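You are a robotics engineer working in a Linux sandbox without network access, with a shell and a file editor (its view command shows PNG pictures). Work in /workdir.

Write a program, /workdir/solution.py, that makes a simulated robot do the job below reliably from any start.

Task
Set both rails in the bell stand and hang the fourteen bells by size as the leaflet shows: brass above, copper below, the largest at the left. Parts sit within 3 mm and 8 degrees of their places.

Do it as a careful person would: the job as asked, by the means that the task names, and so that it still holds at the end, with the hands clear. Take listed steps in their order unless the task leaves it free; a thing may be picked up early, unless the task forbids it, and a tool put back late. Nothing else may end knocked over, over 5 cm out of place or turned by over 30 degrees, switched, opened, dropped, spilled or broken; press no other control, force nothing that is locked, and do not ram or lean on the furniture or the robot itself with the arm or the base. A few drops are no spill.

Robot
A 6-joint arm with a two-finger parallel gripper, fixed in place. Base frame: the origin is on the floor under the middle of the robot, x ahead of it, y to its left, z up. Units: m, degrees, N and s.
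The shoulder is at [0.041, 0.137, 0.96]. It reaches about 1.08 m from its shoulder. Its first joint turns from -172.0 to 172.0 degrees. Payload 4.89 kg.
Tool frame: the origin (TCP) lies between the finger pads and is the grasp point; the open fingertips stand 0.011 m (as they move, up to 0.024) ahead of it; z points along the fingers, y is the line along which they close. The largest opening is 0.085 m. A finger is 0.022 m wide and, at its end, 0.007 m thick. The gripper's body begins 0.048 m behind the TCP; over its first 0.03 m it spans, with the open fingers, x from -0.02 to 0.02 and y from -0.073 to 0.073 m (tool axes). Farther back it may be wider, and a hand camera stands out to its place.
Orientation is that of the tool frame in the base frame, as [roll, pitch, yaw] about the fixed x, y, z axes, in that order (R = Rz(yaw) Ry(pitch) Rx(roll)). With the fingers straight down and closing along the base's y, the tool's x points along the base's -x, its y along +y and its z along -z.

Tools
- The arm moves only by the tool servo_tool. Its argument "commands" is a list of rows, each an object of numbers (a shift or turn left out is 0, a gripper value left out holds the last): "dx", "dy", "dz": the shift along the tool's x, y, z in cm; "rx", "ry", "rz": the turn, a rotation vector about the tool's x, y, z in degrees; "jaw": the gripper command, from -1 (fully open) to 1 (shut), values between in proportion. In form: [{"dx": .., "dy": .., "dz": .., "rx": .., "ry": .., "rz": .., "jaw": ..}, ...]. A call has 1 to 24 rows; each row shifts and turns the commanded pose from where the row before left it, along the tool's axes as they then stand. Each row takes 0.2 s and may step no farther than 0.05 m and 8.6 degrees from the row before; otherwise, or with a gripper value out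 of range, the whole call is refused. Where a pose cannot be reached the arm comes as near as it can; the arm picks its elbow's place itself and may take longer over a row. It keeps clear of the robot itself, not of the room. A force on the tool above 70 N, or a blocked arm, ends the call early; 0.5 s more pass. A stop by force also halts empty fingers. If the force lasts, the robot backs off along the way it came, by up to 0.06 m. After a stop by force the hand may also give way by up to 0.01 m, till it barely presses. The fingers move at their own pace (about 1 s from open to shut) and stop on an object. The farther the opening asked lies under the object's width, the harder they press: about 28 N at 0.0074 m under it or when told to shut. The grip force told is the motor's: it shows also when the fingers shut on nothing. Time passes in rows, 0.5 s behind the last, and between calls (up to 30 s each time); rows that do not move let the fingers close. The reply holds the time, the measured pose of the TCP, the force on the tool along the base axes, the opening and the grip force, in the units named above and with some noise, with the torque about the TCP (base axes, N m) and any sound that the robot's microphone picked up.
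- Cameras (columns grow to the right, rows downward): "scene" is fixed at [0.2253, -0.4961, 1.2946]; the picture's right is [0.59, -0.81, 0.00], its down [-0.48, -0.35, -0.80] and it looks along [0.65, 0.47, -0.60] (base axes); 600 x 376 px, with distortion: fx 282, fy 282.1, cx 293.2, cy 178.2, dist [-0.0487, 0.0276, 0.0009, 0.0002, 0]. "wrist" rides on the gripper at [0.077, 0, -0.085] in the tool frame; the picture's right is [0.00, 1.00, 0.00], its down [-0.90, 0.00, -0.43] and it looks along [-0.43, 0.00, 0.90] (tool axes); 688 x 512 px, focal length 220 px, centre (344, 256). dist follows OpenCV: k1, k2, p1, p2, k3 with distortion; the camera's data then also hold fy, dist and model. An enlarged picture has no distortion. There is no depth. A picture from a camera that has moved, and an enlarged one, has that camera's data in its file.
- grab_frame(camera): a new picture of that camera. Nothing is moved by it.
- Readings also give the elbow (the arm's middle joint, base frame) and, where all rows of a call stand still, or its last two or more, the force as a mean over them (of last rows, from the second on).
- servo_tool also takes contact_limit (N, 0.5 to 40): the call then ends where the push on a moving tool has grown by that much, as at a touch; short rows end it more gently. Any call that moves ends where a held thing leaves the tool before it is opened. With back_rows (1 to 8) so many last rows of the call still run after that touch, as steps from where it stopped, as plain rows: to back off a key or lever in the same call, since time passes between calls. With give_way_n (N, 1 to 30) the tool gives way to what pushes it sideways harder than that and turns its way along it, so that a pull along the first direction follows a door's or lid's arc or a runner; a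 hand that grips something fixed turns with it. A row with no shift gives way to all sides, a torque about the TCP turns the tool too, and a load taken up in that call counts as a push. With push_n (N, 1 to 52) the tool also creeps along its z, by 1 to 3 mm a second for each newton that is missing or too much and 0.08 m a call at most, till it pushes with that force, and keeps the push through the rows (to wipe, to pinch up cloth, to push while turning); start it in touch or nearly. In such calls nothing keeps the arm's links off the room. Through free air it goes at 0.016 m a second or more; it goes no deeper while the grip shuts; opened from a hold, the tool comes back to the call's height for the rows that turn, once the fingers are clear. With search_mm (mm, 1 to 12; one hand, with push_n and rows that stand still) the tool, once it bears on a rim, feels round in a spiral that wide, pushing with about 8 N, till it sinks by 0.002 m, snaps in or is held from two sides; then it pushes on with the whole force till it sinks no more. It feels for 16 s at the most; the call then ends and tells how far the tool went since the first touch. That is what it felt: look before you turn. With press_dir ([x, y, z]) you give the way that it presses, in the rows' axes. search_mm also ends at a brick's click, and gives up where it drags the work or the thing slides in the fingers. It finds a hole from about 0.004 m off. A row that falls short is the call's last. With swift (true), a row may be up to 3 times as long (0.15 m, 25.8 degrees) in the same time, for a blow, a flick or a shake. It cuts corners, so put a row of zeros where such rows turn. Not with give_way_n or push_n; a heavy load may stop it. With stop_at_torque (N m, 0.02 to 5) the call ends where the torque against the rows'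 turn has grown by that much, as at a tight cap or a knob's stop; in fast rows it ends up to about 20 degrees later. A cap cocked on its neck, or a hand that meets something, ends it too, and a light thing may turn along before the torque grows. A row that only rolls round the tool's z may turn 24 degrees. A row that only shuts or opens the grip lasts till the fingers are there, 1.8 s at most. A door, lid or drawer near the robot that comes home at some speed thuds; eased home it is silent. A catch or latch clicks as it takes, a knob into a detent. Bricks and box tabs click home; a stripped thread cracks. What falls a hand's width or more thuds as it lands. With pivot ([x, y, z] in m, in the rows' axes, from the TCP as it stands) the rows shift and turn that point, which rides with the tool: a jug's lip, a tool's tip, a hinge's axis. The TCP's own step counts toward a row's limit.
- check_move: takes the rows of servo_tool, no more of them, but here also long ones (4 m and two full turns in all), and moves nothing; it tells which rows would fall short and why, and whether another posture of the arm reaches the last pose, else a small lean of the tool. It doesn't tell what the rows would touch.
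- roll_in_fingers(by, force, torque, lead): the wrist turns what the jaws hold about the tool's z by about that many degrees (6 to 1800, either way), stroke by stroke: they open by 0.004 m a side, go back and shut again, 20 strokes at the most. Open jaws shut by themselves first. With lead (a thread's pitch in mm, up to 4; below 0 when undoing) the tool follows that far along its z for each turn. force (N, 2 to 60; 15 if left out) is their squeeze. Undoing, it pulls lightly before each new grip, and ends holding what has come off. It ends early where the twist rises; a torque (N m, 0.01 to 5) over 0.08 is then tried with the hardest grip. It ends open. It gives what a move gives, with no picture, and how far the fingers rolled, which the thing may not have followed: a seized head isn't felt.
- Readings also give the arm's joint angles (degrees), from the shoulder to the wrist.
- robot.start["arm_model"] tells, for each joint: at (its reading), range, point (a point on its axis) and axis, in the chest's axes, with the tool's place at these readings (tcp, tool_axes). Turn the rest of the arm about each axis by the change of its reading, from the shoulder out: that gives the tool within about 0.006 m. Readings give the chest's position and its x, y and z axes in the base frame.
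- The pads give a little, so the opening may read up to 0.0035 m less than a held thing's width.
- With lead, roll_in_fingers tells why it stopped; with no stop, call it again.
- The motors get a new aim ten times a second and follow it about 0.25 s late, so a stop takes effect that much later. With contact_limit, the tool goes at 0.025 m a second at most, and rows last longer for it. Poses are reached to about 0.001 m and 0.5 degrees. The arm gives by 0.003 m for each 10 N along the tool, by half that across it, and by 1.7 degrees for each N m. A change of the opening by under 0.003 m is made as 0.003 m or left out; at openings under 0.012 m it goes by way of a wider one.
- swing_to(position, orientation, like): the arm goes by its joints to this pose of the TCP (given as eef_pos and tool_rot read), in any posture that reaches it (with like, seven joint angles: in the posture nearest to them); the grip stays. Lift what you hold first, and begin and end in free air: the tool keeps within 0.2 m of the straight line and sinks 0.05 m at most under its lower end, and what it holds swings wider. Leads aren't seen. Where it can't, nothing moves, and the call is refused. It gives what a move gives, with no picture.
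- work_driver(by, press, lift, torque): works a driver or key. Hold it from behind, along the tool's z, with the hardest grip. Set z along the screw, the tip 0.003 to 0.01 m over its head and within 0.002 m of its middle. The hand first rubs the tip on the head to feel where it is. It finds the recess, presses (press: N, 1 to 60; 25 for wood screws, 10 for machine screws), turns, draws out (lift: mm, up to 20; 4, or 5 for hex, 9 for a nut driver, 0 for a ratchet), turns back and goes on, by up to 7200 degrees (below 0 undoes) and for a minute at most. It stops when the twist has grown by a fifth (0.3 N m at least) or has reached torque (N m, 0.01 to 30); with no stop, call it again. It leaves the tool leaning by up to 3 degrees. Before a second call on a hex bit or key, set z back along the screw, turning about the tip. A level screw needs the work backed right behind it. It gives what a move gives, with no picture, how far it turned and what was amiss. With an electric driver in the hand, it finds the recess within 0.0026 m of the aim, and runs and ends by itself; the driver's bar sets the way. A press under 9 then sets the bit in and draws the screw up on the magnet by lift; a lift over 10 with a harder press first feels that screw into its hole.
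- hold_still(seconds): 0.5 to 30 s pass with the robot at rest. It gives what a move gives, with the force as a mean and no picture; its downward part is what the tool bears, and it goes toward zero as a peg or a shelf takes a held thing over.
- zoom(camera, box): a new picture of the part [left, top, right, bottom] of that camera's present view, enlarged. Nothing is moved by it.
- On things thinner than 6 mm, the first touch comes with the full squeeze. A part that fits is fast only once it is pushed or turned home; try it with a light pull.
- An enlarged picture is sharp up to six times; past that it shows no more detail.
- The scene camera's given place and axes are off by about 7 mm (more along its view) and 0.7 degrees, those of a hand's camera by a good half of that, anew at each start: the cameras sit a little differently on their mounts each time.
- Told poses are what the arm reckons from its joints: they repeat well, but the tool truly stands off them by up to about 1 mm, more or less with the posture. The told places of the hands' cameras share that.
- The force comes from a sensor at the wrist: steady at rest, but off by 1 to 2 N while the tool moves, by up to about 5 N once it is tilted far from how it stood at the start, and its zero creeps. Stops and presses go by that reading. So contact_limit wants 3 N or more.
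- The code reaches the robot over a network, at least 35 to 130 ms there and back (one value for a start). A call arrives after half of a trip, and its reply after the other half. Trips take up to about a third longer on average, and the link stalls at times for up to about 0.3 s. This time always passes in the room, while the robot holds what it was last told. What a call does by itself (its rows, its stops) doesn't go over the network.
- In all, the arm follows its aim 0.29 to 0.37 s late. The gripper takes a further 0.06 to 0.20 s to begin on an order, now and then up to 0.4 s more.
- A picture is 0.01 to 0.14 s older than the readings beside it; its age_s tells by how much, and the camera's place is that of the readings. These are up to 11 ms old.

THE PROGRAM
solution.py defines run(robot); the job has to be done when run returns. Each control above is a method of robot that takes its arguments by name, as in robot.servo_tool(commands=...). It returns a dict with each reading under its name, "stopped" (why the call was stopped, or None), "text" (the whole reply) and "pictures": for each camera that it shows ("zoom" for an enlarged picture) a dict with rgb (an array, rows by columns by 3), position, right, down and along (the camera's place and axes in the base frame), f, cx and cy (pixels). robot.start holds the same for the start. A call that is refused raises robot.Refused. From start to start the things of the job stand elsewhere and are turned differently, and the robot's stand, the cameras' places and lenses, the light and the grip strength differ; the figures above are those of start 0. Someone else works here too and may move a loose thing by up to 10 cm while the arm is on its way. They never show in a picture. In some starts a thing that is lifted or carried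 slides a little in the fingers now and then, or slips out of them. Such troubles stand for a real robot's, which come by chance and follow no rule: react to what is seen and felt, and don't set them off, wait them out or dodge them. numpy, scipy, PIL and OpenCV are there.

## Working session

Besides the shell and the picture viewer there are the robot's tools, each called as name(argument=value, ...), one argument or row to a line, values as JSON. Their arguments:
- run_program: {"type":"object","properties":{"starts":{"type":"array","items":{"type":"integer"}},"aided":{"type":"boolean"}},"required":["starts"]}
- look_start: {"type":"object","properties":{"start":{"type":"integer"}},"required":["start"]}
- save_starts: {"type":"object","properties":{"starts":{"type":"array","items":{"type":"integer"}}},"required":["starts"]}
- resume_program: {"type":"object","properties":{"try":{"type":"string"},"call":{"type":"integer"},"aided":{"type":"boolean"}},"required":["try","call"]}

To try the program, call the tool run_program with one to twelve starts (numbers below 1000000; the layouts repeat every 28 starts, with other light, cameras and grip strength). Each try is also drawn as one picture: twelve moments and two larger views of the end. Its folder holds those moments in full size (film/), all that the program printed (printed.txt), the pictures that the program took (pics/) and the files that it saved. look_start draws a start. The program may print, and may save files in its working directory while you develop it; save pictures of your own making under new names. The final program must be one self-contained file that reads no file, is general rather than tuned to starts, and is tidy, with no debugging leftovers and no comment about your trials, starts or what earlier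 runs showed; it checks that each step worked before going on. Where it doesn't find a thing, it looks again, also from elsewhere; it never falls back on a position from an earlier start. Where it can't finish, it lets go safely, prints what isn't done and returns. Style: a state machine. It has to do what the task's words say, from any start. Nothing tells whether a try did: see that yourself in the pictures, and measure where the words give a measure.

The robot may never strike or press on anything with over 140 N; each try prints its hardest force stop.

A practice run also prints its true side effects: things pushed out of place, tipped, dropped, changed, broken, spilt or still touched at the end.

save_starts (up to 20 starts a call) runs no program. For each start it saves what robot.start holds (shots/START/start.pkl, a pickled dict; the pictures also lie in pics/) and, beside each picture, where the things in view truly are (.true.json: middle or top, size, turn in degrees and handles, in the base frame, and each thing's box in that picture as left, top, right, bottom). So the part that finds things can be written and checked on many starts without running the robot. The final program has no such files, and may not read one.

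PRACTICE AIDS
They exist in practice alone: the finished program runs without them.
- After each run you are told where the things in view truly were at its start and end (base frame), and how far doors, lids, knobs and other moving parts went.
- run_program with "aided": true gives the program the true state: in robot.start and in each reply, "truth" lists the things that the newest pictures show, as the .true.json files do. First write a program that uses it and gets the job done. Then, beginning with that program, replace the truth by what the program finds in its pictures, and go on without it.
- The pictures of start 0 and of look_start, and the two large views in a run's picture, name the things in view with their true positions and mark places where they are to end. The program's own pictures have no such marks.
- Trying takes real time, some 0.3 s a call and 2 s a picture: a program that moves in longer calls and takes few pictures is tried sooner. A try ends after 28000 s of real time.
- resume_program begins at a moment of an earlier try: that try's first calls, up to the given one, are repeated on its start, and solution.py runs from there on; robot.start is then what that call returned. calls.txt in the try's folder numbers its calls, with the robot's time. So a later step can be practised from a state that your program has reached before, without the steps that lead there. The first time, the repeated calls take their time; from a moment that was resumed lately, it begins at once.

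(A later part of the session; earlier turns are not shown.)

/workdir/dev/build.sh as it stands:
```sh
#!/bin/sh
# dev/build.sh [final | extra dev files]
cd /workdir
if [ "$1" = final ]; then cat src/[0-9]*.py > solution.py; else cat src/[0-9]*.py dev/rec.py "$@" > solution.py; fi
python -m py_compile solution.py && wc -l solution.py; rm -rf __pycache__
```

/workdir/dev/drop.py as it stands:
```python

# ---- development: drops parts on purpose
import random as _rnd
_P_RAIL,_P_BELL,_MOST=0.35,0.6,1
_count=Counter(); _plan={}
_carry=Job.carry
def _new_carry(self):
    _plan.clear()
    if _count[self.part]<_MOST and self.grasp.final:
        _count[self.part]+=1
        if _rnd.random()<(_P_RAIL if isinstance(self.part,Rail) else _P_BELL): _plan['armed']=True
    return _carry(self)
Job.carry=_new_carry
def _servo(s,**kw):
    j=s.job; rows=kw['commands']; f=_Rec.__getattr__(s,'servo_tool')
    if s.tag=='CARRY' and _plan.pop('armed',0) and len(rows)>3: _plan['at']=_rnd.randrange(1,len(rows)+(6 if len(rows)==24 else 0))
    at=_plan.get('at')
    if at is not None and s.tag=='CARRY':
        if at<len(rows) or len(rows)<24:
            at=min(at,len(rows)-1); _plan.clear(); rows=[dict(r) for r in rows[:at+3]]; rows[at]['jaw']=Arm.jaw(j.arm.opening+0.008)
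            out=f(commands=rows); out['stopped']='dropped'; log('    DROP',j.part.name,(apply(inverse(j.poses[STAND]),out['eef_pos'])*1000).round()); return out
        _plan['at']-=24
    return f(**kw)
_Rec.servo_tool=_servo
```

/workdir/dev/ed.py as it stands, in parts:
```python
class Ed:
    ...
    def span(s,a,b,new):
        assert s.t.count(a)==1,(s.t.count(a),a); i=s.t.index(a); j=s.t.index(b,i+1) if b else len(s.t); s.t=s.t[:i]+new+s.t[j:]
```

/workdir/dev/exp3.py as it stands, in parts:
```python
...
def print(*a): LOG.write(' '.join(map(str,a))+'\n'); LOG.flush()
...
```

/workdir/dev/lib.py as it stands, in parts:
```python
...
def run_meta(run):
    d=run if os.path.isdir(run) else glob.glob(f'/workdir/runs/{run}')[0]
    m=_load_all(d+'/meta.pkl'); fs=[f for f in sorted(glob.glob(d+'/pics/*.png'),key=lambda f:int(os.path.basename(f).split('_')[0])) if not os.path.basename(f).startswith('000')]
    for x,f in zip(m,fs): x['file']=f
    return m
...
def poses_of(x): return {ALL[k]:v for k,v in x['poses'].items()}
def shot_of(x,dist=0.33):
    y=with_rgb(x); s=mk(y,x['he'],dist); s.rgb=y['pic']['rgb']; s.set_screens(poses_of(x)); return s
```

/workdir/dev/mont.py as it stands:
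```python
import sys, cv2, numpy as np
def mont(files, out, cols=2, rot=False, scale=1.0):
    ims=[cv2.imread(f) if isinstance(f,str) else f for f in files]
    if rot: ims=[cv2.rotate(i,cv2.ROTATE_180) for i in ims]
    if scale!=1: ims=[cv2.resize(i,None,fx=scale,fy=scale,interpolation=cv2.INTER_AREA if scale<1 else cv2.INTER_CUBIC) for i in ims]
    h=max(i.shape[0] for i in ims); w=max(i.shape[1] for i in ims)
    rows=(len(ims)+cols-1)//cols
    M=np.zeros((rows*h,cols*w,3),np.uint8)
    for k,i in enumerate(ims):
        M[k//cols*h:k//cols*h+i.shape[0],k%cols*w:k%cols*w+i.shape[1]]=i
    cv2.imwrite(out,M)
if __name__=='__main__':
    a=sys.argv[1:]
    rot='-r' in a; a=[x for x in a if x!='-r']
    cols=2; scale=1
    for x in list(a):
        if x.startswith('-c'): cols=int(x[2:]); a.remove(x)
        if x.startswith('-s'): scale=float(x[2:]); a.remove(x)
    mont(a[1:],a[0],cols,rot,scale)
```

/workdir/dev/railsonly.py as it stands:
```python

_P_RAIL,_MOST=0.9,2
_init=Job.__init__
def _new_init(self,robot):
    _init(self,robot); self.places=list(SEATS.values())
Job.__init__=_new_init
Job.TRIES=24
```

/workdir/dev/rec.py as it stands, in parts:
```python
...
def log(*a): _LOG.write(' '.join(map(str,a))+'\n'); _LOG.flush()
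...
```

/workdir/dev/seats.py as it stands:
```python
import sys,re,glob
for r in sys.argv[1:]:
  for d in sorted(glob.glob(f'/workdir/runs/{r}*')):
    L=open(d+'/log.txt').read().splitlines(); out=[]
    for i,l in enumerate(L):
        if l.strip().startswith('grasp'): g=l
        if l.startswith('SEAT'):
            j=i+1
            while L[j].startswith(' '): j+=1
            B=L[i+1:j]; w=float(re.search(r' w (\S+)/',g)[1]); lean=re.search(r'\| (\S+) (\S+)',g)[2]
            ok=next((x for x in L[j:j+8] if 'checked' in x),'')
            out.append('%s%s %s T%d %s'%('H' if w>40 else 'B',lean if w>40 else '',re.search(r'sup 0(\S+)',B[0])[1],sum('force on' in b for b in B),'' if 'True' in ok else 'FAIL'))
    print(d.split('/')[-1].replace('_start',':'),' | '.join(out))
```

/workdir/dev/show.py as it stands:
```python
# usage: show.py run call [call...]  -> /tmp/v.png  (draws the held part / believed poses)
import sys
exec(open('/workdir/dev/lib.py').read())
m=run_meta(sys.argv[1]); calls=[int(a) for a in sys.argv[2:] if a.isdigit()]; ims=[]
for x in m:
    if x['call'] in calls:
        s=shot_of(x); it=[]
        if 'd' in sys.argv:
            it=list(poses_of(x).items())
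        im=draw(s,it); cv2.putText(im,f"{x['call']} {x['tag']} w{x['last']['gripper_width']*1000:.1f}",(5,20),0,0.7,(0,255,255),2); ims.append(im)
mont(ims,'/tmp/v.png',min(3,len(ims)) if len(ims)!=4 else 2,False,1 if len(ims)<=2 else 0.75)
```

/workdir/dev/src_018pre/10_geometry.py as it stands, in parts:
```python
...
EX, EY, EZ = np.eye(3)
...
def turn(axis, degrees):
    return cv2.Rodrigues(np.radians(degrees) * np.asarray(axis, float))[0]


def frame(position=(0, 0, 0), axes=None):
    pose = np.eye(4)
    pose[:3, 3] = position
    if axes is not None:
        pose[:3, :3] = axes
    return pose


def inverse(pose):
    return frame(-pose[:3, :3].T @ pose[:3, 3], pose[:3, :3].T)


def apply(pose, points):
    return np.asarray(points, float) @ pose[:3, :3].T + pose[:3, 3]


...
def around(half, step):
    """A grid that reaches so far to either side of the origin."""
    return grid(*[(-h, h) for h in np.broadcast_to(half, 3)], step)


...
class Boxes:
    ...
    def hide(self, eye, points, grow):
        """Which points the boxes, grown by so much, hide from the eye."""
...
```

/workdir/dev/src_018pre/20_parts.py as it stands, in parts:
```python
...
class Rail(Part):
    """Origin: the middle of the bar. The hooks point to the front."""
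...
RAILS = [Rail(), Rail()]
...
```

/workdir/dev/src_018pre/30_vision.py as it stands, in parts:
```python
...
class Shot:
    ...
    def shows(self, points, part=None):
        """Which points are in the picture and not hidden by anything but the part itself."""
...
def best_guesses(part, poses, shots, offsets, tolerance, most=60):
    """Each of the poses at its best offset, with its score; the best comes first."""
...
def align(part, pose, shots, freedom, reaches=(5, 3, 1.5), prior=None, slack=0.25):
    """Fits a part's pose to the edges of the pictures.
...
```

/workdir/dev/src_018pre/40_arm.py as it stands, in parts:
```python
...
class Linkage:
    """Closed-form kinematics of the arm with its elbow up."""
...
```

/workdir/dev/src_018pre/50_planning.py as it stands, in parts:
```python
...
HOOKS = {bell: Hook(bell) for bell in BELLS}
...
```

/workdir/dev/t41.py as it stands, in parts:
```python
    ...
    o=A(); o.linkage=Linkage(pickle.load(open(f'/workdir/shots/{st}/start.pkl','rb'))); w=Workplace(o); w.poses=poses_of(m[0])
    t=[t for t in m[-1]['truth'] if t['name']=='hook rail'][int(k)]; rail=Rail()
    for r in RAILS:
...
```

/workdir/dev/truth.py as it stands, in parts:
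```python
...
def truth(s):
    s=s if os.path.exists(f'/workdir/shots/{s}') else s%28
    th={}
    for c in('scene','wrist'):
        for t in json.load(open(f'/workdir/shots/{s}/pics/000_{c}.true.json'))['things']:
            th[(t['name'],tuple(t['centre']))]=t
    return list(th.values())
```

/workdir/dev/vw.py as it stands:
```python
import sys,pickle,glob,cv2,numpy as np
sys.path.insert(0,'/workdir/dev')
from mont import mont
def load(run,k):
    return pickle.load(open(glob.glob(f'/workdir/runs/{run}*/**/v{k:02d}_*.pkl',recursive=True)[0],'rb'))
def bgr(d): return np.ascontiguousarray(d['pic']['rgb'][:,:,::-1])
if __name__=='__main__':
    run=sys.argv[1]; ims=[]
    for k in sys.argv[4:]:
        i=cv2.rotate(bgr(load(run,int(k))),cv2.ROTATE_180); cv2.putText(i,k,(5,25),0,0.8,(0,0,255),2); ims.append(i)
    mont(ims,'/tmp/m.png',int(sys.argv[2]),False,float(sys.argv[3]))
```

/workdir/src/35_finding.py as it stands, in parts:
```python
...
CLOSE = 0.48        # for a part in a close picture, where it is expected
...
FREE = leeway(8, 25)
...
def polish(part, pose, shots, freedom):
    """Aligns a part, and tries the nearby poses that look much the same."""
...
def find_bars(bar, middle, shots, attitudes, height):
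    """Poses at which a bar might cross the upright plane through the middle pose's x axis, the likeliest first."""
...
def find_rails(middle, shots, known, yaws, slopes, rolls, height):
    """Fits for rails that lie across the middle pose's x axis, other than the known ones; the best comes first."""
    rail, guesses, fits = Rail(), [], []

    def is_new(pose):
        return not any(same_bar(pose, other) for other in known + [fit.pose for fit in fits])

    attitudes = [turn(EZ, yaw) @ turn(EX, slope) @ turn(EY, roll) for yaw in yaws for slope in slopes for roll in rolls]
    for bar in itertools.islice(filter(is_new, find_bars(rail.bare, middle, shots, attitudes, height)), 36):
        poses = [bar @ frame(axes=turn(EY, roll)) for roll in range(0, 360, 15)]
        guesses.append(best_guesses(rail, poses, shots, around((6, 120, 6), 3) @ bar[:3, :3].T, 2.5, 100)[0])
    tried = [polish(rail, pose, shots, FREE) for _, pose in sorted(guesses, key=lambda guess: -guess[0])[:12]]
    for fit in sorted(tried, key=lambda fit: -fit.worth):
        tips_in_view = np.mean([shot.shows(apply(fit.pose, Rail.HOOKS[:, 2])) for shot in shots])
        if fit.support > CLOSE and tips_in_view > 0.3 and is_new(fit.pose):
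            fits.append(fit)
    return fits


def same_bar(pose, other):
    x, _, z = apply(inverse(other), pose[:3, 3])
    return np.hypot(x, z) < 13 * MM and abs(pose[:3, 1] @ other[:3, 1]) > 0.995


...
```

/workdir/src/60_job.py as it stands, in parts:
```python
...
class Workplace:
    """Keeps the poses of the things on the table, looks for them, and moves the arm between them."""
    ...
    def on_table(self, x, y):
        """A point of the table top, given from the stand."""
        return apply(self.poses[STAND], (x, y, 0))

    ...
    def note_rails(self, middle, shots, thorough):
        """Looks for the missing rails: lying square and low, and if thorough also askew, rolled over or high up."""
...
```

View /tmp/v.png

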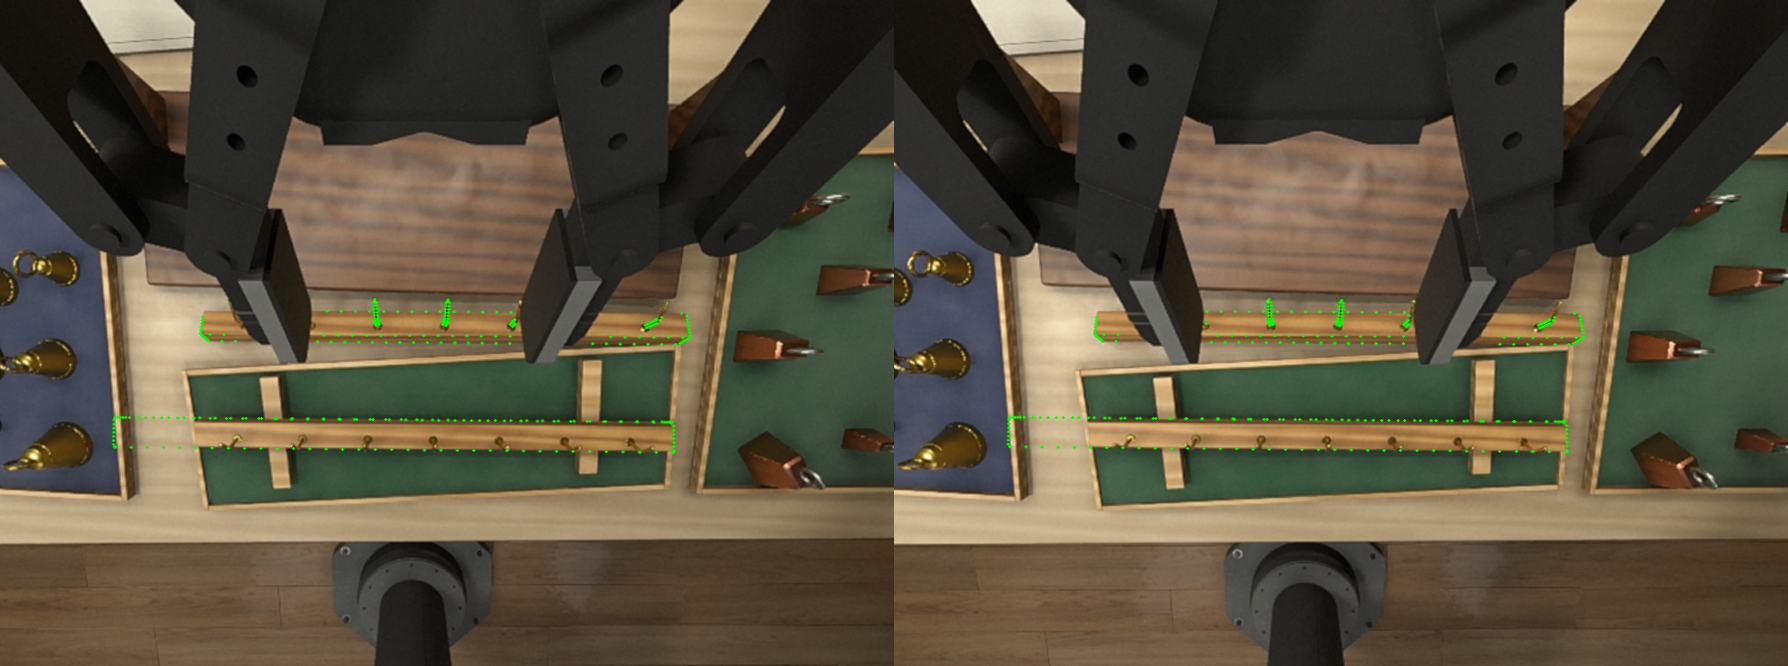

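```bash
cd /workdir; export OMP_NUM_THREADS=1; PYTHONPATH=dev python - <<'E'
from ed import Ed
with Ed('src/35_finding.py') as e:
    e.span('    attitudes = [turn(EZ, yaw) @ turn(EX, slope)','def same_bar(','''    def shows_hooks(pose):
        tips = Rail.HOOKS[:, 2]
        return np.mean([shot.shows(apply(pose, tips)) & ~rail.shape.hide(apply(inverse(pose), shot.eye), tips, 0)
                        for shot in shots]) > 0.3

    attitudes = [turn(EZ, yaw) @ turn(EX, slope) @ turn(EY, roll) for yaw in yaws for slope in slopes for roll in rolls]
    for bar in itertools.islice(filter(is_new, find_bars(rail.bare, middle, shots, attitudes, height)), 36):
        poses = filter(shows_hooks, (bar @ frame(axes=turn(EY, roll)) for roll in range(0, 360, 15)))
        guesses += best_guesses(rail, poses, shots, around((6, 120, 6), 3) @ bar[:3, :3].T, 2.5, 100)[:1]
    tried = [polish(rail, pose, shots, FREE) for _, pose in sorted(guesses, key=lambda guess: -guess[0])[:12]]
    for fit in sorted(tried, key=lambda fit: -fit.worth):
        if fit.support > CLOSE and shows_hooks(fit.pose) and is_new(fit.pose):
            fits.append(fit)
    return fits


''')
E
cat dev/t35.py; timeout 578 python dev/t38.py 016
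```

```text
# offline survey of the bell trays on recorded shots
exec(open('/workdir/dev/lib.py').read())
cv2.setNumThreads(1)
from multiprocessing import Pool
class A: pass
def one(d):
    st=int(d.split('start')[1])%28; m=run_meta(d); S=[x for x in m if x['tag']=='SURVEY']; ref=poses_of([x for x in m if x['tag']!='SURVEY'][0])
    a=A(); a.linkage=Linkage(pickle.load(open(f'/workdir/shots/{st}/start.pkl','rb'))); out=d.split('/')[-1]
    S=S[:len(S)-3*(open(d+'/log.txt').read().count('on_table the rail')-1)]
    for X,y,metal in ((S[-6:-3],0.36,'brass'),(S[-9:-6],-0.36,'copper'))[:int(sys.argv[2])]:
        shots=[shot_of(x) for x in X]; w=Workplace(a); w.poses={p:P for p,P in ref.items() if not isinstance(p,Bell) or (metal=='brass' and p.metal=='copper')}
        t=time.process_time(); w.note_standing_bells(blobs(shots,w.on_table(-0.11,y),220),shots); t=time.process_time()-t
        B=[b for b in BELLS if b.metal==metal and b in w.poses]
        sup=[align(b,w.poses[b],shots,UPRIGHT,(1.5,)).support for b in B]
        hov=[w.room(b).boxes.gap(apply(w.poses[b],b.body)).min()/MM for b in B]
        out+=' | %s n %d same %d sup %.2f/%.2f hover %.1f..%.1f %.0fs'%(metal,len(B),sum(b in ref and within(facing(w.poses[b],ref[b]),ref[b],2,10) for b in B),min(sup),np.median(sup),min(hov),max(hov),t)
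    return out
print('\n'.join(Pool(2).map(one,sorted(glob.glob(f'/workdir/runs/{sys.argv[1]}*')))))
47
016_start1:107 err [99 99] tray 0mm 0deg 83s [([0.548, -0.01, 0.778], 3), ([0.525, -0.011, 0.777], 108)]
016_start1:179 err [ 2. 99.] tray 12mm 1deg 80s [([0.543, -0.01, 0.772], 1), ([0.578, 0.005, 0.777], 109)]
016_start1:209 err [99 99] tray 12mm 1deg 77s [([0.853, -0.025, 0.751], 180), ([0.588, 0.005, 0.77], 112)]
016_start10:148 err [ 2. 99.] tray 0mm 0deg 65s [([0.752, -0.027, 0.768], 118), ([0.653, -0.017, 0.784], 90)]
016_start2:47 err [4. 4.] tray 0mm 0deg 12s [([0.567, -0.089, 0.769], 0), ([0.708, -0.09, 0.771], 0)]
016_start2:96 err [5. 4.] tray 0mm 0deg 13s [([0.676, -0.093, 0.756], 13), ([0.824, -0.102, 0.936], 0)]
016_start2:111 err [4. 4.] tray 0mm 0deg 12s [([0.71, -0.095, 0.768], 118), ([0.824, -0.102, 0.936], 0)]
016_start2:142 err [3. 4.] tray 0mm 0deg 13s [([0.613, -0.088, 0.784], 90), ([0.824, -0.102, 0.936], 0)]
done; tray moved 6
```

```bash
cd /workdir; export OMP_NUM_THREADS=1; cat > dev/t43.py <<'E'
# offline survey of the rails on recorded shots, newest run of each layout
exec(open('/workdir/dev/lib.py').read())
cv2.setNumThreads(1)
from multiprocessing import Pool
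class A: pass
def one(d):
  try:
    st=int(d.split('start')[1])%28; m=run_meta(d); S=[x for x in m if x['tag']=='SURVEY']; ref=poses_of([x for x in m if x['tag']!='SURVEY'][0]); ref2=poses_of([x for x in m if x['tag']!='SURVEY'][1])
    a=A(); a.linkage=Linkage(pickle.load(open(f'/workdir/shots/{st}/start.pkl','rb')))
    shots=[shot_of(x) for x in S[-3:]]; w=Workplace(a); w.poses={p:P for p,P in ref.items() if p not in RAILS}
    t=time.process_time(); w.note_rails(w.on_table(-0.19,0),shots,False)
    T=[t for t in truth(st) if t['name']=='hook rail']
    return '%s %s %.0fs'%(d.split('/')[-1],[('%.1f'%(min(np.linalg.norm(t['centre']-apply(w.poses[r],[-.0175,0,0])) for t in T)*1000),'%.2f'%align(r,w.poses[r],shots,FREE,(1.5,)).support) for r in RAILS if r in w.poses],time.process_time()-t)
  except Exception as e: return d+repr(e)
D={}
for d in sorted(glob.glob('/workdir/runs/01[2-6]*')): D[int(d.split('start')[1])%28]=d
print(len(D)); print('\n'.join(Pool(2).map(one,[D[k] for k in sorted(D)])))
E
cat dev/truth.py; timeout 570 python dev/t43.py
```

```text
import json,os,numpy as np
def truth(s):
    s=s if os.path.exists(f'/workdir/shots/{s}') else s%28
    th={}
    for c in('scene','wrist'):
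        for t in json.load(open(f'/workdir/shots/{s}/pics/000_{c}.true.json'))['things']:
            th[(t['name'],tuple(t['centre']))]=t
    return list(th.values())
26
016_start0 [('1.9', '0.72'), ('1.7', '0.68')] 12s
016_start1 [('1.7', '0.69'), ('2.0', '0.71')] 12s
016_start2 [('4.3', '0.72'), ('4.0', '0.69')] 11s
016_start3 [('2.0', '0.70'), ('2.2', '0.73')] 10s
014_start4 [('1.8', '0.71'), ('1.4', '0.72')] 12s
016_start5 [('1.3', '0.72'), ('1.1', '0.70')] 12s
016_start6 [('1.6', '0.70'), ('2.1', '0.62')] 11s
013_start7 [('1.6', '0.72'), ('1.7', '0.73')] 10s
014_start8 [('0.8', '0.72'), ('1.0', '0.73')] 10s
016_start9 [('1.3', '0.71'), ('1.6', '0.68')] 10s
016_start10 [('1.0', '0.73'), ('0.8', '0.69')] 10s
015_start11 [('1.1', '0.72'), ('1.2', '0.68')] 11s
015_start12 [('0.8', '0.71'), ('0.9', '0.71')] 10s
013_start13 [('1.4', '0.71'), ('1.3', '0.73')] 10s
015_start15 [('0.9', '0.57'), ('1.7', '0.55')] 10s
015_start16 [('1.7', '0.72'), ('1.8', '0.71')] 10s
015_start17 [('1.6', '0.67'), ('1.3', '0.64')] 10s
015_start19 [('2.5', '0.70'), ('2.8', '0.72')] 10s
015_start20 [('1.4', '0.67'), ('1.2', '0.63')] 11s
016_start21 [('0.5', '0.69'), ('0.8', '0.64')] 11s
015_start22 [('0.2', '0.70'), ('0.5', '0.72')] 11s
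016_start23 [('0.9', '0.73'), ('1.5', '0.68')] 10s
016_start24 [('1.9', '0.72'), ('2.0', '0.73')] 10s
016_start25 [('0.4', '0.71'), ('0.5', '0.73')] 10s
015_start26 [('0.4', '0.73'), ('0.6', '0.70')] 10s
015_start27 [('2.0', '0.70'), ('2.1', '0.71')] 10s
```

```bash
cd /workdir; export OMP_NUM_THREADS=1; for d in runs/015_start*; do echo -n "$d "; python - $d <<'E'
import sys,re,numpy as np
t=open(sys.argv[1]+'/log.txt').read(); o=[]
for k in ('find_stand','track_stand','in_hand \\d+ [bc]','in_hand \\d+ a rail','confirm \\d+ a rail','polish measure_bell'):
    v=[float(x) for x in re.findall(k+r'.*? sup ([\d.]+)',t)]
    o.append('%s %.2f/%.2f'%(k.replace(' \\d+','')[-9:],min(v),np.median(v)))
print(' '.join(o))
E
done; dev/build.sh dev/drop.py dev/railsonly.py
```

```text
runs/015_start11 ind_stand 0.65/0.65 ack_stand 0.60/0.64 hand [bc] 0.66/0.76 nd a rail 0.67/0.69 rm a rail 0.70/0.70 sure_bell 0.56/0.66
runs/015_start12 ind_stand 0.66/0.66 ack_stand 0.64/0.68 hand [bc] 0.65/0.76 nd a rail 0.65/0.66 rm a rail 0.65/0.69 sure_bell 0.59/0.68
runs/015_start15 ind_stand 0.62/0.62 ack_stand 0.57/0.63 hand [bc] 0.65/0.74 nd a rail 0.67/0.68 rm a rail 0.52/0.60 sure_bell 0.55/0.65
runs/015_start16 ind_stand 0.69/0.69 ack_stand 0.65/0.70 hand [bc] 0.69/0.78 nd a rail 0.72/0.73 rm a rail 0.69/0.71 sure_bell 0.59/0.69
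runs/015_start17 ind_stand 0.59/0.59 ack_stand 0.57/0.61 hand [bc] 0.64/0.73 nd a rail 0.61/0.62 rm a rail 0.66/0.69 sure_bell 0.54/0.64
runs/015_start19 ind_stand 0.66/0.66 ack_stand 0.60/0.65 hand [bc] 0.64/0.76 nd a rail 0.65/0.68 rm a rail 0.71/0.71 sure_bell 0.56/0.67
runs/015_start20 ind_stand 0.59/0.59 ack_stand 0.54/0.60 hand [bc] 0.63/0.73 nd a rail 0.56/0.62 rm a rail 0.59/0.66 sure_bell 0.51/0.64
runs/015_start22 ind_stand 0.64/0.64 ack_stand 0.60/0.64 hand [bc] 0.38/0.74 nd a rail 0.56/0.59 rm a rail 0.63/0.68 sure_bell 0.55/0.66
runs/015_start26 ind_stand 0.65/0.65 ack_stand 0.61/0.64 hand [bc] 0.46/0.72 nd a rail 0.70/0.70 rm a rail 0.71/0.71 sure_bell 0.45/0.61
runs/015_start27 ind_stand 0.67/0.67 ack_stand 0.61/0.67 hand [bc] 0.66/0.76 nd a rail 0.72/0.72 rm a rail 0.74/0.74 sure_bell 0.59/0.67
runs/015_start34 ind_stand 0.65/0.65 ack_stand 0.62/0.66 hand [bc] 0.58/0.73 nd a rail 0.63/0.66 rm a rail 0.57/0.64 sure_bell 0.57/0.66
runs/015_start37 ind_stand 0.64/0.64 ack_stand 0.61/0.64 hand [bc] 0.64/0.74 nd a rail 0.70/0.71 rm a rail 0.69/0.71 sure_bell 0.53/0.66
2010 solution.py
```

run_program(
  starts=[1,10,25,15,4,7,13,18],
  aided=true,
)

```text
start 1: the program ran to its end; ended at 310 s after 141 calls; force stops 0; side effects: none; picture: runs/018_start1/film.png
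truly, at the start (base frame, m): bell stand middle [0.799, -0.024, 0.845], turned -91.0 degrees; hook rail middle [0.557, -0.011, 0.769], turned -93.0 degrees; hook rail middle [0.617, -0.014, 0.769], turned -93.0 degrees; brass cone bell middle [0.711, 0.426, 0.779], turned 46.0 degrees; brass cone bell middle [0.599, 0.313, 0.778], turned -89.0 degrees; brass cone bell middle [0.791, 0.417, 0.776], turned -89.0 degrees; brass cone bell middle [0.674, 0.327, 0.774], turned 7.0 degrees; brass cone bell middle [0.738, 0.361, 0.772], turned -89.0 degrees; brass cone bell middle [0.762, 0.282, 0.77], turned -135.0 degrees; brass cone bell middle [0.58, 0.424, 0.768], turned -126.0 degrees; copper cow bell middle [0.76, -0.421, 0.779], turned 149.0 degrees; copper cow bell middle [0.607, -0.3, 0.777], turned 92.0 degrees; copper cow bell middle [0.669, -0.285, 0.775], turned 12.0 degrees; copper cow bell middle [0.73, -0.362, 0.773], turned -90.0 degrees; copper cow bell middle [0.785, -0.346, 0.771], turned 113.0 degrees; copper cow bell middle [0.573, -0.421, 0.769], turned -123.0 degrees
truly, at the end (base frame, m): bell stand middle [0.799, -0.024, 0.845], turned -91.0 degrees; hook rail middle [0.766, -0.023, 0.836], turned -91.0 degrees; hook rail middle [0.832, -0.025, 0.936], turned -91.0 degrees; brass cone bell middle [0.711, 0.426, 0.779], turned 46.0 degrees; brass cone bell middle [0.599, 0.313, 0.778], turned -89.0 degrees; brass cone bell middle [0.791, 0.417, 0.776], turned -89.0 degrees; brass cone bell middle [0.674, 0.327, 0.774], turned 7.0 degrees; brass cone bell middle [0.738, 0.361, 0.772], turned -89.0 degrees; brass cone bell middle [0.762, 0.282, 0.77], turned -135.0 degrees; brass cone bell middle [0.58, 0.424, 0.768], turned -126.0 degrees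; copper cow bell middle [0.76, -0.421, 0.779], turned 149.0 degrees; copper cow bell middle [0.607, -0.3, 0.777], turned 92.0 degrees; copper cow bell middle [0.669, -0.285, 0.775], turned 12.0 degrees; copper cow bell middle [0.73, -0.362, 0.773], turned -90.0 degrees; copper cow bell middle [0.785, -0.346, 0.771], turned 113.0 degrees; copper cow bell middle [0.573, -0.421, 0.769], turned -123.0 degrees
Both rails are set and all fourteen bells hang.

start 10: the program ran to its end; ended at 312 s after 137 calls; force stops 0; side effects: none; picture: runs/018_start10/film.png
truly, at the start (base frame, m): bell stand middle [0.845, -0.002, 0.845], turned -92.0 degrees; hook rail middle [0.618, -0.018, 0.769], turned -88.0 degrees; hook rail middle [0.678, -0.016, 0.769], turned -88.0 degrees; brass cone bell middle [0.72, 0.388, 0.779], turned 175.0 degrees; brass cone bell middle [0.64, 0.321, 0.778], turned -94.0 degrees; brass cone bell middle [0.851, 0.404, 0.776], turned -163.0 degrees; brass cone bell middle [0.72, 0.318, 0.774], turned 56.0 degrees; brass cone bell middle [0.783, 0.356, 0.772], turned -94.0 degrees; brass cone bell middle [0.797, 0.298, 0.77], turned 159.0 degrees; brass cone bell middle [0.661, 0.392, 0.768], turned -138.0 degrees; copper cow bell middle [0.835, -0.417, 0.779], turned -90.0 degrees; copper cow bell middle [0.622, -0.323, 0.777], turned 35.0 degrees; copper cow bell middle [0.725, -0.302, 0.775], turned -90.0 degrees; copper cow bell middle [0.78, -0.362, 0.773], turned -90.0 degrees; copper cow bell middle [0.835, -0.307, 0.771], turned -90.0 degrees; copper cow bell middle [0.64, -0.407, 0.769], turned -90.0 degrees
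truly, at the end (base frame, m): bell stand middle [0.845, -0.001, 0.845], turned -92.0 degrees; hook rail middle [0.812, 0.0, 0.836], turned -92.0 degrees; hook rail middle [0.878, -0.002, 0.936], turned -92.0 degrees; brass cone bell middle [0.72, 0.388, 0.779], turned 175.0 degrees; brass cone bell middle [0.64, 0.321, 0.778], turned -94.0 degrees; brass cone bell middle [0.851, 0.404, 0.776], turned -163.0 degrees; brass cone bell middle [0.72, 0.318, 0.774], turned 56.0 degrees; brass cone bell middle [0.783, 0.356, 0.772], turned -94.0 degrees; brass cone bell middle [0.797, 0.298, 0.77], turned 159.0 degrees; brass cone bell middle [0.661, 0.392, 0.768], turned -138.0 degrees; copper cow bell middle [0.835, -0.417, 0.779], turned -90.0 degrees; copper cow bell middle [0.622, -0.323, 0.777], turned 35.0 degrees; copper cow bell middle [0.725, -0.302, 0.775], turned -90.0 degrees; copper cow bell middle [0.78, -0.362, 0.773], turned -90.0 degrees; copper cow bell middle [0.835, -0.307, 0.771], turned -90.0 degrees; copper cow bell middle [0.64, -0.407, 0.769], turned -90.0 degrees
Both rails are set and all fourteen bells hang.

start 25: the program ran to its end; ended at 1145 s after 323 calls; force stops 0; side effects: none; picture: runs/018_start25/film.png
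truly, at the start (base frame, m): bell stand middle [0.935, 0.04, 0.845], turned -90.0 degrees; hook rail middle [0.717, 0.053, 0.769], turned -92.0 degrees; hook rail middle [0.777, 0.051, 0.769], turned -92.0 degrees; brass cone bell middle [0.825, 0.452, 0.779], turned -90.0 degrees; brass cone bell middle [0.74, 0.347, 0.778], turned -90.0 degrees; brass cone bell middle [1.004, 0.453, 0.77], turned 31.0 degrees; brass cone bell middle [0.801, 0.338, 0.774], turned -73.0 degrees; brass cone bell middle [0.879, 0.383, 0.772], turned 28.0 degrees; brass cone bell middle [0.935, 0.337, 0.77], turned -90.0 degrees; brass cone bell middle [0.762, 0.422, 0.768], turned 41.0 degrees; copper cow bell middle [0.941, -0.359, 0.779], turned -85.0 degrees; copper cow bell middle [0.724, -0.276, 0.777], turned 112.0 degrees; copper cow bell middle [0.794, -0.268, 0.775], turned -45.0 degrees; copper cow bell middle [0.867, -0.282, 0.773], turned 61.0 degrees; copper cow bell middle [0.913, -0.228, 0.771], turned -24.0 degrees; copper cow bell middle [0.746, -0.366, 0.769], turned -85.0 degrees
truly, at the end (base frame, m): bell stand middle [0.935, 0.04, 0.845], turned -90.0 degrees; hook rail middle [0.723, 0.053, 0.765], turned -91.0 degrees; hook rail middle [0.733, 0.052, 0.778], turned -91.0 degrees; brass cone bell middle [0.825, 0.452, 0.779], turned -90.0 degrees; brass cone bell middle [0.74, 0.347, 0.778], turned -90.0 degrees; brass cone bell middle [1.004, 0.453, 0.77], turned 31.0 degrees; brass cone bell middle [0.801, 0.338, 0.774], turned -73.0 degrees; brass cone bell middle [0.879, 0.383, 0.772], turned 28.0 degrees; brass cone bell middle [0.935, 0.337, 0.77], turned -90.0 degrees; brass cone bell middle [0.762, 0.422, 0.768], turned 41.0 degrees; copper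 cow bell middle [0.941, -0.359, 0.779], turned -85.0 degrees; copper cow bell middle [0.724, -0.276, 0.777], turned 112.0 degrees; copper cow bell middle [0.794, -0.268, 0.775], turned -45.0 degrees; copper cow bell middle [0.867, -0.282, 0.773], turned 61.0 degrees; copper cow bell middle [0.913, -0.228, 0.771], turned -24.0 degrees; copper cow bell middle [0.746, -0.366, 0.769], turned -85.0 degrees
PICK: there is no way to grasp a rail
PICK: there is no way to grasp a rail
PICK: there is no way to grasp a rail
PICK: there is no way to grasp a rail
PICK: there is no way to grasp a rail
PICK: there is no way to grasp a rail
PICK: there is no way to grasp a rail
PICK: there is no way to grasp a rail
PICK: there is no way to grasp a rail
PICK: there is no way to grasp a rail
PICK: there is no way to grasp a rail
PICK: there is no way to grasp a rail
PICK: there is no way to grasp a rail
PICK: there is no way to grasp a rail
PICK: there is no way to grasp a rail
PICK: there is no way to grasp a rail
PICK: there is no way to grasp a rail
Not done: the rail for the brass bells, the rail for the copper bells

start 15: the program ran to its end; ended at 275 s after 128 calls; force stops 0; side effects: none; picture: runs/018_start15/film.png
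truly, at the start (base frame, m): bell stand middle [0.836, -0.097, 0.845], turned -92.0 degrees; hook rail middle [0.608, -0.114, 0.769], turned -92.0 degrees; hook rail middle [0.668, -0.116, 0.769], turned -92.0 degrees; brass cone bell middle [0.713, 0.313, 0.779], turned -89.0 degrees; brass cone bell middle [0.667, 0.185, 0.778], turned 37.0 degrees; brass cone bell middle [0.81, 0.312, 0.776], turned 94.0 degrees; brass cone bell middle [0.746, 0.19, 0.774], turned -16.0 degrees; brass cone bell middle [0.769, 0.254, 0.772], turned -89.0 degrees; brass cone bell middle [0.826, 0.2, 0.77], turned -89.0 degrees; brass cone bell middle [0.608, 0.331, 0.768], turned -62.0 degrees; copper cow bell middle [0.847, -0.533, 0.779], turned -53.0 degrees; copper cow bell middle [0.696, -0.396, 0.777], turned -91.0 degrees; copper cow bell middle [0.748, -0.439, 0.775], turned 82.0 degrees; copper cow bell middle [0.802, -0.468, 0.773], turned -90.0 degrees; copper cow bell middle [0.858, -0.413, 0.771], turned -90.0 degrees; copper cow bell middle [0.698, -0.517, 0.769], turned 157.0 degrees
truly, at the end (base frame, m): bell stand middle [0.836, -0.097, 0.845], turned -92.0 degrees; hook rail middle [0.803, -0.095, 0.836], turned -92.0 degrees; hook rail middle [0.868, -0.099, 0.936], turned -92.0 degrees; brass cone bell middle [0.713, 0.313, 0.779], turned -89.0 degrees; brass cone bell middle [0.667, 0.185, 0.778], turned 37.0 degrees; brass cone bell middle [0.81, 0.312, 0.776], turned 94.0 degrees; brass cone bell middle [0.746, 0.19, 0.774], turned -16.0 degrees; brass cone bell middle [0.769, 0.254, 0.772], turned -89.0 degrees; brass cone bell middle [0.826, 0.2, 0.77], turned -89.0 degrees; brass cone bell middle [0.608, 0.331, 0.768], turned -62.0 degrees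; copper cow bell middle [0.847, -0.533, 0.779], turned -53.0 degrees; copper cow bell middle [0.696, -0.396, 0.777], turned -91.0 degrees; copper cow bell middle [0.748, -0.439, 0.775], turned 82.0 degrees; copper cow bell middle [0.802, -0.468, 0.773], turned -90.0 degrees; copper cow bell middle [0.858, -0.413, 0.771], turned -90.0 degrees; copper cow bell middle [0.698, -0.517, 0.769], turned 157.0 degrees
Both rails are set and all fourteen bells hang.

start 4: the program ran to its end; ended at 651 s after 279 calls; force stops 0; side effects: none; picture: runs/018_start4/film.png
truly, at the start (base frame, m): bell stand middle [0.948, -0.017, 0.845], turned -86.0 degrees; hook rail middle [0.703, -0.019, 0.769], turned -89.0 degrees; hook rail middle [0.763, -0.019, 0.769], turned -89.0 degrees; brass cone bell middle [0.811, 0.404, 0.779], turned -178.0 degrees; brass cone bell middle [0.753, 0.292, 0.778], turned -88.0 degrees; brass cone bell middle [0.957, 0.403, 0.776], turned -114.0 degrees; brass cone bell middle [0.838, 0.28, 0.774], turned -88.0 degrees; brass cone bell middle [0.891, 0.342, 0.772], turned -88.0 degrees; brass cone bell middle [0.919, 0.288, 0.77], turned 113.0 degrees; brass cone bell middle [0.729, 0.368, 0.768], turned 129.0 degrees; copper cow bell middle [0.938, -0.417, 0.779], turned -90.0 degrees; copper cow bell middle [0.776, -0.32, 0.777], turned 167.0 degrees; copper cow bell middle [0.851, -0.302, 0.775], turned -142.0 degrees; copper cow bell middle [0.887, -0.372, 0.773], turned 127.0 degrees; copper cow bell middle [0.958, -0.345, 0.771], turned 158.0 degrees; copper cow bell middle [0.743, -0.409, 0.769], turned -90.0 degrees
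truly, at the end (base frame, m): bell stand middle [0.948, -0.017, 0.845], turned -86.0 degrees; hook rail middle [0.915, -0.019, 0.836], turned -86.0 degrees; hook rail middle [0.98, -0.015, 0.936], turned -86.0 degrees; brass cone bell middle [0.811, 0.404, 0.779], turned -178.0 degrees; brass cone bell middle [0.753, 0.292, 0.778], turned -88.0 degrees; brass cone bell middle [0.957, 0.403, 0.776], turned -114.0 degrees; brass cone bell middle [0.838, 0.28, 0.774], turned -88.0 degrees; brass cone bell middle [0.891, 0.342, 0.772], turned -88.0 degrees; brass cone bell middle [0.919, 0.288, 0.77], turned 113.0 degrees; brass cone bell middle [0.729, 0.368, 0.768], turned 129.0 degrees; copper cow bell middle [0.938, -0.417, 0.779], turned -90.0 degrees; copper cow bell middle [0.776, -0.32, 0.777], turned 167.0 degrees; copper cow bell middle [0.851, -0.302, 0.775], turned -142.0 degrees; copper cow bell middle [0.887, -0.372, 0.773], turned 127.0 degrees; copper cow bell middle [0.958, -0.345, 0.771], turned 158.0 degrees; copper cow bell middle [0.743, -0.409, 0.769], turned -90.0 degrees
Both rails are set and all fourteen bells hang.

start 7: the program ran to its end; ended at 286 s after 141 calls; force stops 0; side effects: none; picture: runs/018_start7/film.png
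truly, at the start (base frame, m): bell stand middle [0.737, 0.051, 0.845], turned -89.0 degrees; hook rail middle [0.519, 0.03, 0.769], turned -94.0 degrees; hook rail middle [0.579, 0.026, 0.769], turned -94.0 degrees; brass cone bell middle [0.642, 0.441, 0.779], turned -49.0 degrees; brass cone bell middle [0.55, 0.325, 0.778], turned 55.0 degrees; brass cone bell middle [0.822, 0.446, 0.77], turned 179.0 degrees; brass cone bell middle [0.631, 0.35, 0.774], turned -120.0 degrees; brass cone bell middle [0.71, 0.392, 0.772], turned -3.0 degrees; brass cone bell middle [0.734, 0.347, 0.77], turned -89.0 degrees; brass cone bell middle [0.537, 0.443, 0.768], turned -89.0 degrees; copper cow bell middle [0.735, -0.367, 0.779], turned -90.0 degrees; copper cow bell middle [0.54, -0.267, 0.777], turned -90.0 degrees; copper cow bell middle [0.606, -0.256, 0.775], turned 95.0 degrees; copper cow bell middle [0.68, -0.312, 0.773], turned -90.0 degrees; copper cow bell middle [0.735, -0.257, 0.771], turned -90.0 degrees; copper cow bell middle [0.54, -0.357, 0.769], turned -90.0 degrees
truly, at the end (base frame, m): bell stand middle [0.737, 0.051, 0.845], turned -89.0 degrees; hook rail middle [0.704, 0.051, 0.836], turned -89.0 degrees; hook rail middle [0.77, 0.052, 0.936], turned -89.0 degrees; brass cone bell middle [0.642, 0.441, 0.779], turned -49.0 degrees; brass cone bell middle [0.55, 0.325, 0.778], turned 55.0 degrees; brass cone bell middle [0.822, 0.446, 0.77], turned 179.0 degrees; brass cone bell middle [0.631, 0.35, 0.774], turned -120.0 degrees; brass cone bell middle [0.71, 0.392, 0.772], turned -3.0 degrees; brass cone bell middle [0.734, 0.347, 0.77], turned -89.0 degrees; brass cone bell middle [0.537, 0.443, 0.768], turned -89.0 degrees; copper cow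 bell middle [0.735, -0.367, 0.779], turned -90.0 degrees; copper cow bell middle [0.54, -0.267, 0.777], turned -90.0 degrees; copper cow bell middle [0.606, -0.256, 0.775], turned 95.0 degrees; copper cow bell middle [0.68, -0.312, 0.773], turned -90.0 degrees; copper cow bell middle [0.735, -0.257, 0.771], turned -90.0 degrees; copper cow bell middle [0.54, -0.357, 0.769], turned -90.0 degrees
Both rails are set and all fourteen bells hang.

start 13: the program ran to its end; ended at 314 s after 137 calls; force stops 0; side effects: none; picture: runs/018_start13/film.png
truly, at the start (base frame, m): bell stand middle [0.748, 0.03, 0.845], turned -90.0 degrees; hook rail middle [0.518, 0.042, 0.769], turned -89.0 degrees; hook rail middle [0.578, 0.042, 0.769], turned -89.0 degrees; brass cone bell middle [0.625, 0.437, 0.779], turned -175.0 degrees; brass cone bell middle [0.541, 0.365, 0.778], turned -94.0 degrees; brass cone bell middle [0.754, 0.423, 0.776], turned 128.0 degrees; brass cone bell middle [0.625, 0.344, 0.774], turned -94.0 degrees; brass cone bell middle [0.68, 0.372, 0.772], turned -21.0 degrees; brass cone bell middle [0.735, 0.342, 0.77], turned -94.0 degrees; brass cone bell middle [0.541, 0.462, 0.768], turned -69.0 degrees; copper cow bell middle [0.739, -0.367, 0.779], turned -87.0 degrees; copper cow bell middle [0.552, -0.295, 0.777], turned -6.0 degrees; copper cow bell middle [0.61, -0.285, 0.775], turned 174.0 degrees; copper cow bell middle [0.681, -0.315, 0.773], turned -87.0 degrees; copper cow bell middle [0.707, -0.25, 0.771], turned 41.0 degrees; copper cow bell middle [0.544, -0.368, 0.769], turned -87.0 degrees
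truly, at the end (base frame, m): bell stand middle [0.748, 0.03, 0.845], turned -90.0 degrees; hook rail middle [0.716, 0.03, 0.836], turned -90.0 degrees; hook rail middle [0.781, 0.03, 0.936], turned -90.0 degrees; brass cone bell middle [0.625, 0.437, 0.779], turned -175.0 degrees; brass cone bell middle [0.541, 0.365, 0.778], turned -94.0 degrees; brass cone bell middle [0.754, 0.423, 0.776], turned 128.0 degrees; brass cone bell middle [0.625, 0.344, 0.774], turned -94.0 degrees; brass cone bell middle [0.68, 0.372, 0.772], turned -21.0 degrees; brass cone bell middle [0.735, 0.342, 0.77], turned -94.0 degrees; brass cone bell middle [0.541, 0.462, 0.768], turned -69.0 degrees; copper cow bell middle [0.739, -0.367, 0.779], turned -87.0 degrees; copper cow bell middle [0.552, -0.295, 0.777], turned -6.0 degrees; copper cow bell middle [0.61, -0.285, 0.775], turned 174.0 degrees; copper cow bell middle [0.681, -0.315, 0.773], turned -87.0 degrees; copper cow bell middle [0.707, -0.25, 0.771], turned 41.0 degrees; copper cow bell middle [0.544, -0.368, 0.769], turned -87.0 degrees
Both rails are set and all fourteen bells hang.

start 18: the program ran to its end; ended at 289 s after 137 calls; force stops 0; side effects: none; picture: runs/018_start18/film.png
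truly, at the start (base frame, m): bell stand middle [0.885, -0.057, 0.845], turned -86.0 degrees; hook rail middle [0.652, -0.069, 0.769], turned -89.0 degrees; hook rail middle [0.712, -0.068, 0.769], turned -89.0 degrees; brass cone bell middle [0.715, 0.332, 0.779], turned 74.0 degrees; brass cone bell middle [0.691, 0.251, 0.778], turned -93.0 degrees; brass cone bell middle [0.863, 0.34, 0.776], turned 178.0 degrees; brass cone bell middle [0.747, 0.242, 0.774], turned 7.0 degrees; brass cone bell middle [0.833, 0.289, 0.772], turned -93.0 degrees; brass cone bell middle [0.861, 0.23, 0.77], turned -149.0 degrees; brass cone bell middle [0.605, 0.356, 0.751], turned 0.0 degrees; copper cow bell middle [0.885, -0.465, 0.779], turned -86.0 degrees; copper cow bell middle [0.719, -0.387, 0.777], turned -16.0 degrees; copper cow bell middle [0.768, -0.358, 0.775], turned -86.0 degrees; copper cow bell middle [0.827, -0.414, 0.773], turned -86.0 degrees; copper cow bell middle [0.874, -0.372, 0.771], turned -140.0 degrees; copper cow bell middle [0.687, -0.453, 0.769], turned 25.0 degrees
truly, at the end (base frame, m): bell stand middle [0.885, -0.057, 0.845], turned -86.0 degrees; hook rail middle [0.852, -0.059, 0.836], turned -86.0 degrees; hook rail middle [0.917, -0.055, 0.936], turned -86.0 degrees; brass cone bell middle [0.715, 0.332, 0.779], turned 74.0 degrees; brass cone bell middle [0.691, 0.251, 0.778], turned -93.0 degrees; brass cone bell middle [0.863, 0.34, 0.776], turned 178.0 degrees; brass cone bell middle [0.747, 0.242, 0.774], turned 7.0 degrees; brass cone bell middle [0.833, 0.289, 0.772], turned -93.0 degrees; brass cone bell middle [0.861, 0.23, 0.77], turned -149.0 degrees; brass cone bell middle [0.605, 0.356, 0.751], turned 0.0 degrees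; copper cow bell middle [0.885, -0.465, 0.779], turned -86.0 degrees; copper cow bell middle [0.719, -0.387, 0.777], turned -16.0 degrees; copper cow bell middle [0.768, -0.358, 0.775], turned -86.0 degrees; copper cow bell middle [0.827, -0.414, 0.773], turned -86.0 degrees; copper cow bell middle [0.874, -0.372, 0.771], turned -140.0 degrees; copper cow bell middle [0.687, -0.453, 0.769], turned 25.0 degrees
Both rails are set and all fourteen bells hang.
```

```bash
cd /workdir; export OMP_NUM_THREADS=1; grep -c DROP runs/018*/log.txt | tr '\n' ' '; grep -v -e found -e on_table -e refresh -e polish runs/018_start25/log.txt | cut -c1-170 | sed -n 3,42p; python dev/seats.py 018 | cut -c1-200 | tail -12
```

```text
runs/018_start1/log.txt:3 runs/018_start10/log.txt:4 runs/018_start13/log.txt:4 runs/018_start15/log.txt:2 runs/018_start18/log.txt:4 runs/018_start25/log.txt:2 runs/018_start4/log.txt:3 runs/018_start7/log.txt:3     calib [-2.8 -1.6 -1.1 | -0.1 -0.0 0.5] [ 0.06 -0.03 -0.   -0.07]
PICK a rail call 38 t 63.6 real 111 cpu 24
    confirm 41 a rail sup 0.74 [0.6 0.5 -0.3 | 0.1 -0.5 0.0] ERR [ 0.1  0.5 -0.7] yaw -0 tilt 1/0
    grasp cost 3.0 final True w 58.9/58.6 (-0.0226 0.0280 -0.0142 | 0 -20 0) CARRY
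CARRY a rail call 44 t 85.2 real 125 cpu 25
   [call 45 t 87.2 None thud [0.887, 0.0698, 0.9534] [-0.9, 1.5, -0.6] 0.0672 ]
    DROP a rail [-47.  29. 214.]
SEARCH a rail call 47 t 90.3 real 128 cpu 25
    searched a rail (0.7834 0.0608 0.7818 | -142 84 -171)
PICK a rail call 53 t 97.3 real 277 cpu 106
    no route (0.7973 -0.0474 1.0595 | 180 22 -131) (0.7705 -0.0234 0.8432 | -175 -45 148) 0.03 0.008824038
    confirm 56 a rail sup 0.63 [-0.5 0.3 -0.4 | -0.1 0.6 0.4] ERR [-1.   0.5 -1.3] yaw 1 tilt 95/97
    grasp cost 8.8 final True w 59.2/58.6 (-0.0201 -0.0840 -0.0078 | 0 -50 0) CARRY
CARRY a rail call 59 t 139.9 real 301 cpu 106
    DROP a rail [-211.  -55.  239.]
SEARCH a rail call 62 t 145.2 real 305 cpu 106
    searched a rail (0.7797 0.0402 0.7863 | -176 -5 147)
PICK a rail call 68 t 155.0 real 459 cpu 194
    confirm 71 a rail sup 0.75 [-0.4 0.9 -0.2 | 0.0 0.2 0.1] ERR [-1.1  0.6  0.4] yaw 0 tilt 173/172
    grasp cost 0.0 final False w 16.0/15.8 (-0.0000 0.0280 0.0070 | 180 0 -90) CARRY
CARRY a rail call 74 t 197.0 real 484 cpu 195
SET_DOWN a rail call 74 t 197.0 real 484 cpu 195
    in_hand 75 a rail sup 0.77 [-0.1 -0.1 -0.4 | -1.0 -0.8 0.0] ERR [-1.   0.7  0.4] yaw 0 tilt 174/173
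    in_hand 77 a rail sup 0.70 [-0.3 -0.1 0.3 | 0.3 0.5 0.6] ERR [-2.2  0.   0.2] yaw 0 tilt 119/120
   [call 79 t 204.8 stopped in row 12: the force on the tool changed  [0.7065, 0.0806, 0.7882] [0.4, 3.6, -0.7] 0.016 ]
SEARCH a rail call 81 t 208.5 real 497 cpu 195
    searched a rail (0.7145 0.0523 0.7728 | -180 23 179)
PICK a rail call 87 t 216.2 real 584 cpu 276
    confirm 90 a rail sup 0.77 [-0.7 0.4 -0.3 | -0.1 -0.2 -0.1] ERR [-2.1  0.4  1.5] yaw -0 tilt 157/157
   [call 91 t 255.1 stopped in row 8: the force on the tool changed   [0.7067, 0.0811, 0.7944] [0.3, 2.1, -0.7] 0.0323 ]
    grasp cost 0.0 final False w 32.3/15.8 (-0.0000 0.0280 0.0070 | 180 0 -90) CHOOSE
SEARCH a rail call 93 t 257.8 real 607 cpu 276
    searched a rail (0.7152 0.0525 0.7724 | -180 23 179)
PICK a rail call 99 t 265.3 real 694 cpu 357
    confirm 101 a rail sup 0.78 [-0.7 0.1 -0.1 | -0.0 -0.1 -0.0] ERR [-1.3  0.3  1.2] yaw 0 tilt 157/158
   [call 102 t 302.3 stopped in row 8: the force on the tool changed   [0.7051, 0.0253, 0.7937] [-1.2, 1.1, 0.5] 0.0323 ]
    grasp cost 0.0 final False w 32.3/15.8 (-0.0000 -0.0280 0.0070 | 180 0 -90) CHOOSE
SEARCH a rail call 104 t 305.1 real 717 cpu 358
    searched a rail (0.7388 0.0525 0.7708 | -0 -22 -1)
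PICK a rail call 116 t 351.1 real 838 cpu 451
018:1 B .74 T0  | H0 .69 T1 
018:10 B .67 T0  | H-40 .55 T1 
018:13 B .66 T1  | H-40 .61 T1 
018:15 H-50 .51 T1  | H-20 .62 T1 
018:18 B .61 T0  | H-20 .67 T0 
018:25 
018:4 H-20 .63 T1  | H-20 .62 T0 
018:7 B .74 T0  | H-20 .69 T1 
```

```bash
cd /workdir; export OMP_NUM_THREADS=1; python dev/show.py 018_start25 77 90 110 112; grep -v -e found -e on_table -e refresh -e polish runs/018_start25/log.txt | cut -c1-150 | sed -n 43,60p
```

```text
    STUCK PICK there is no way to grasp a rail
SEARCH a rail call 116 t 351.1 real 839 cpu 452
    searched a rail (0.7388 0.0521 0.7707 | -0 -21 -1)
PICK a rail call 122 t 370.3 real 862 cpu 464
    STUCK PICK there is no way to grasp a rail
SEARCH a rail call 122 t 370.3 real 863 cpu 464
    searched a rail (0.7388 0.0522 0.7707 | -0 -21 -1)
PICK a rail call 128 t 388.9 real 886 cpu 477
    STUCK PICK there is no way to grasp a rail
SEARCH a rail call 128 t 388.9 real 886 cpu 477
    searched a rail (0.7388 0.0521 0.7707 | -0 -21 -1)
PICK a rail call 134 t 407.5 real 910 cpu 489
    STUCK PICK there is no way to grasp a rail
SEARCH a rail call 134 t 407.5 real 910 cpu 489
    searched a rail (0.7388 0.0523 0.7708 | -0 -21 -1)
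PICK a rail call 140 t 426.1 real 934 cpu 502
    STUCK PICK there is no way to grasp a rail
SEARCH a rail call 140 t 426.1 real 934 cpu 503
```

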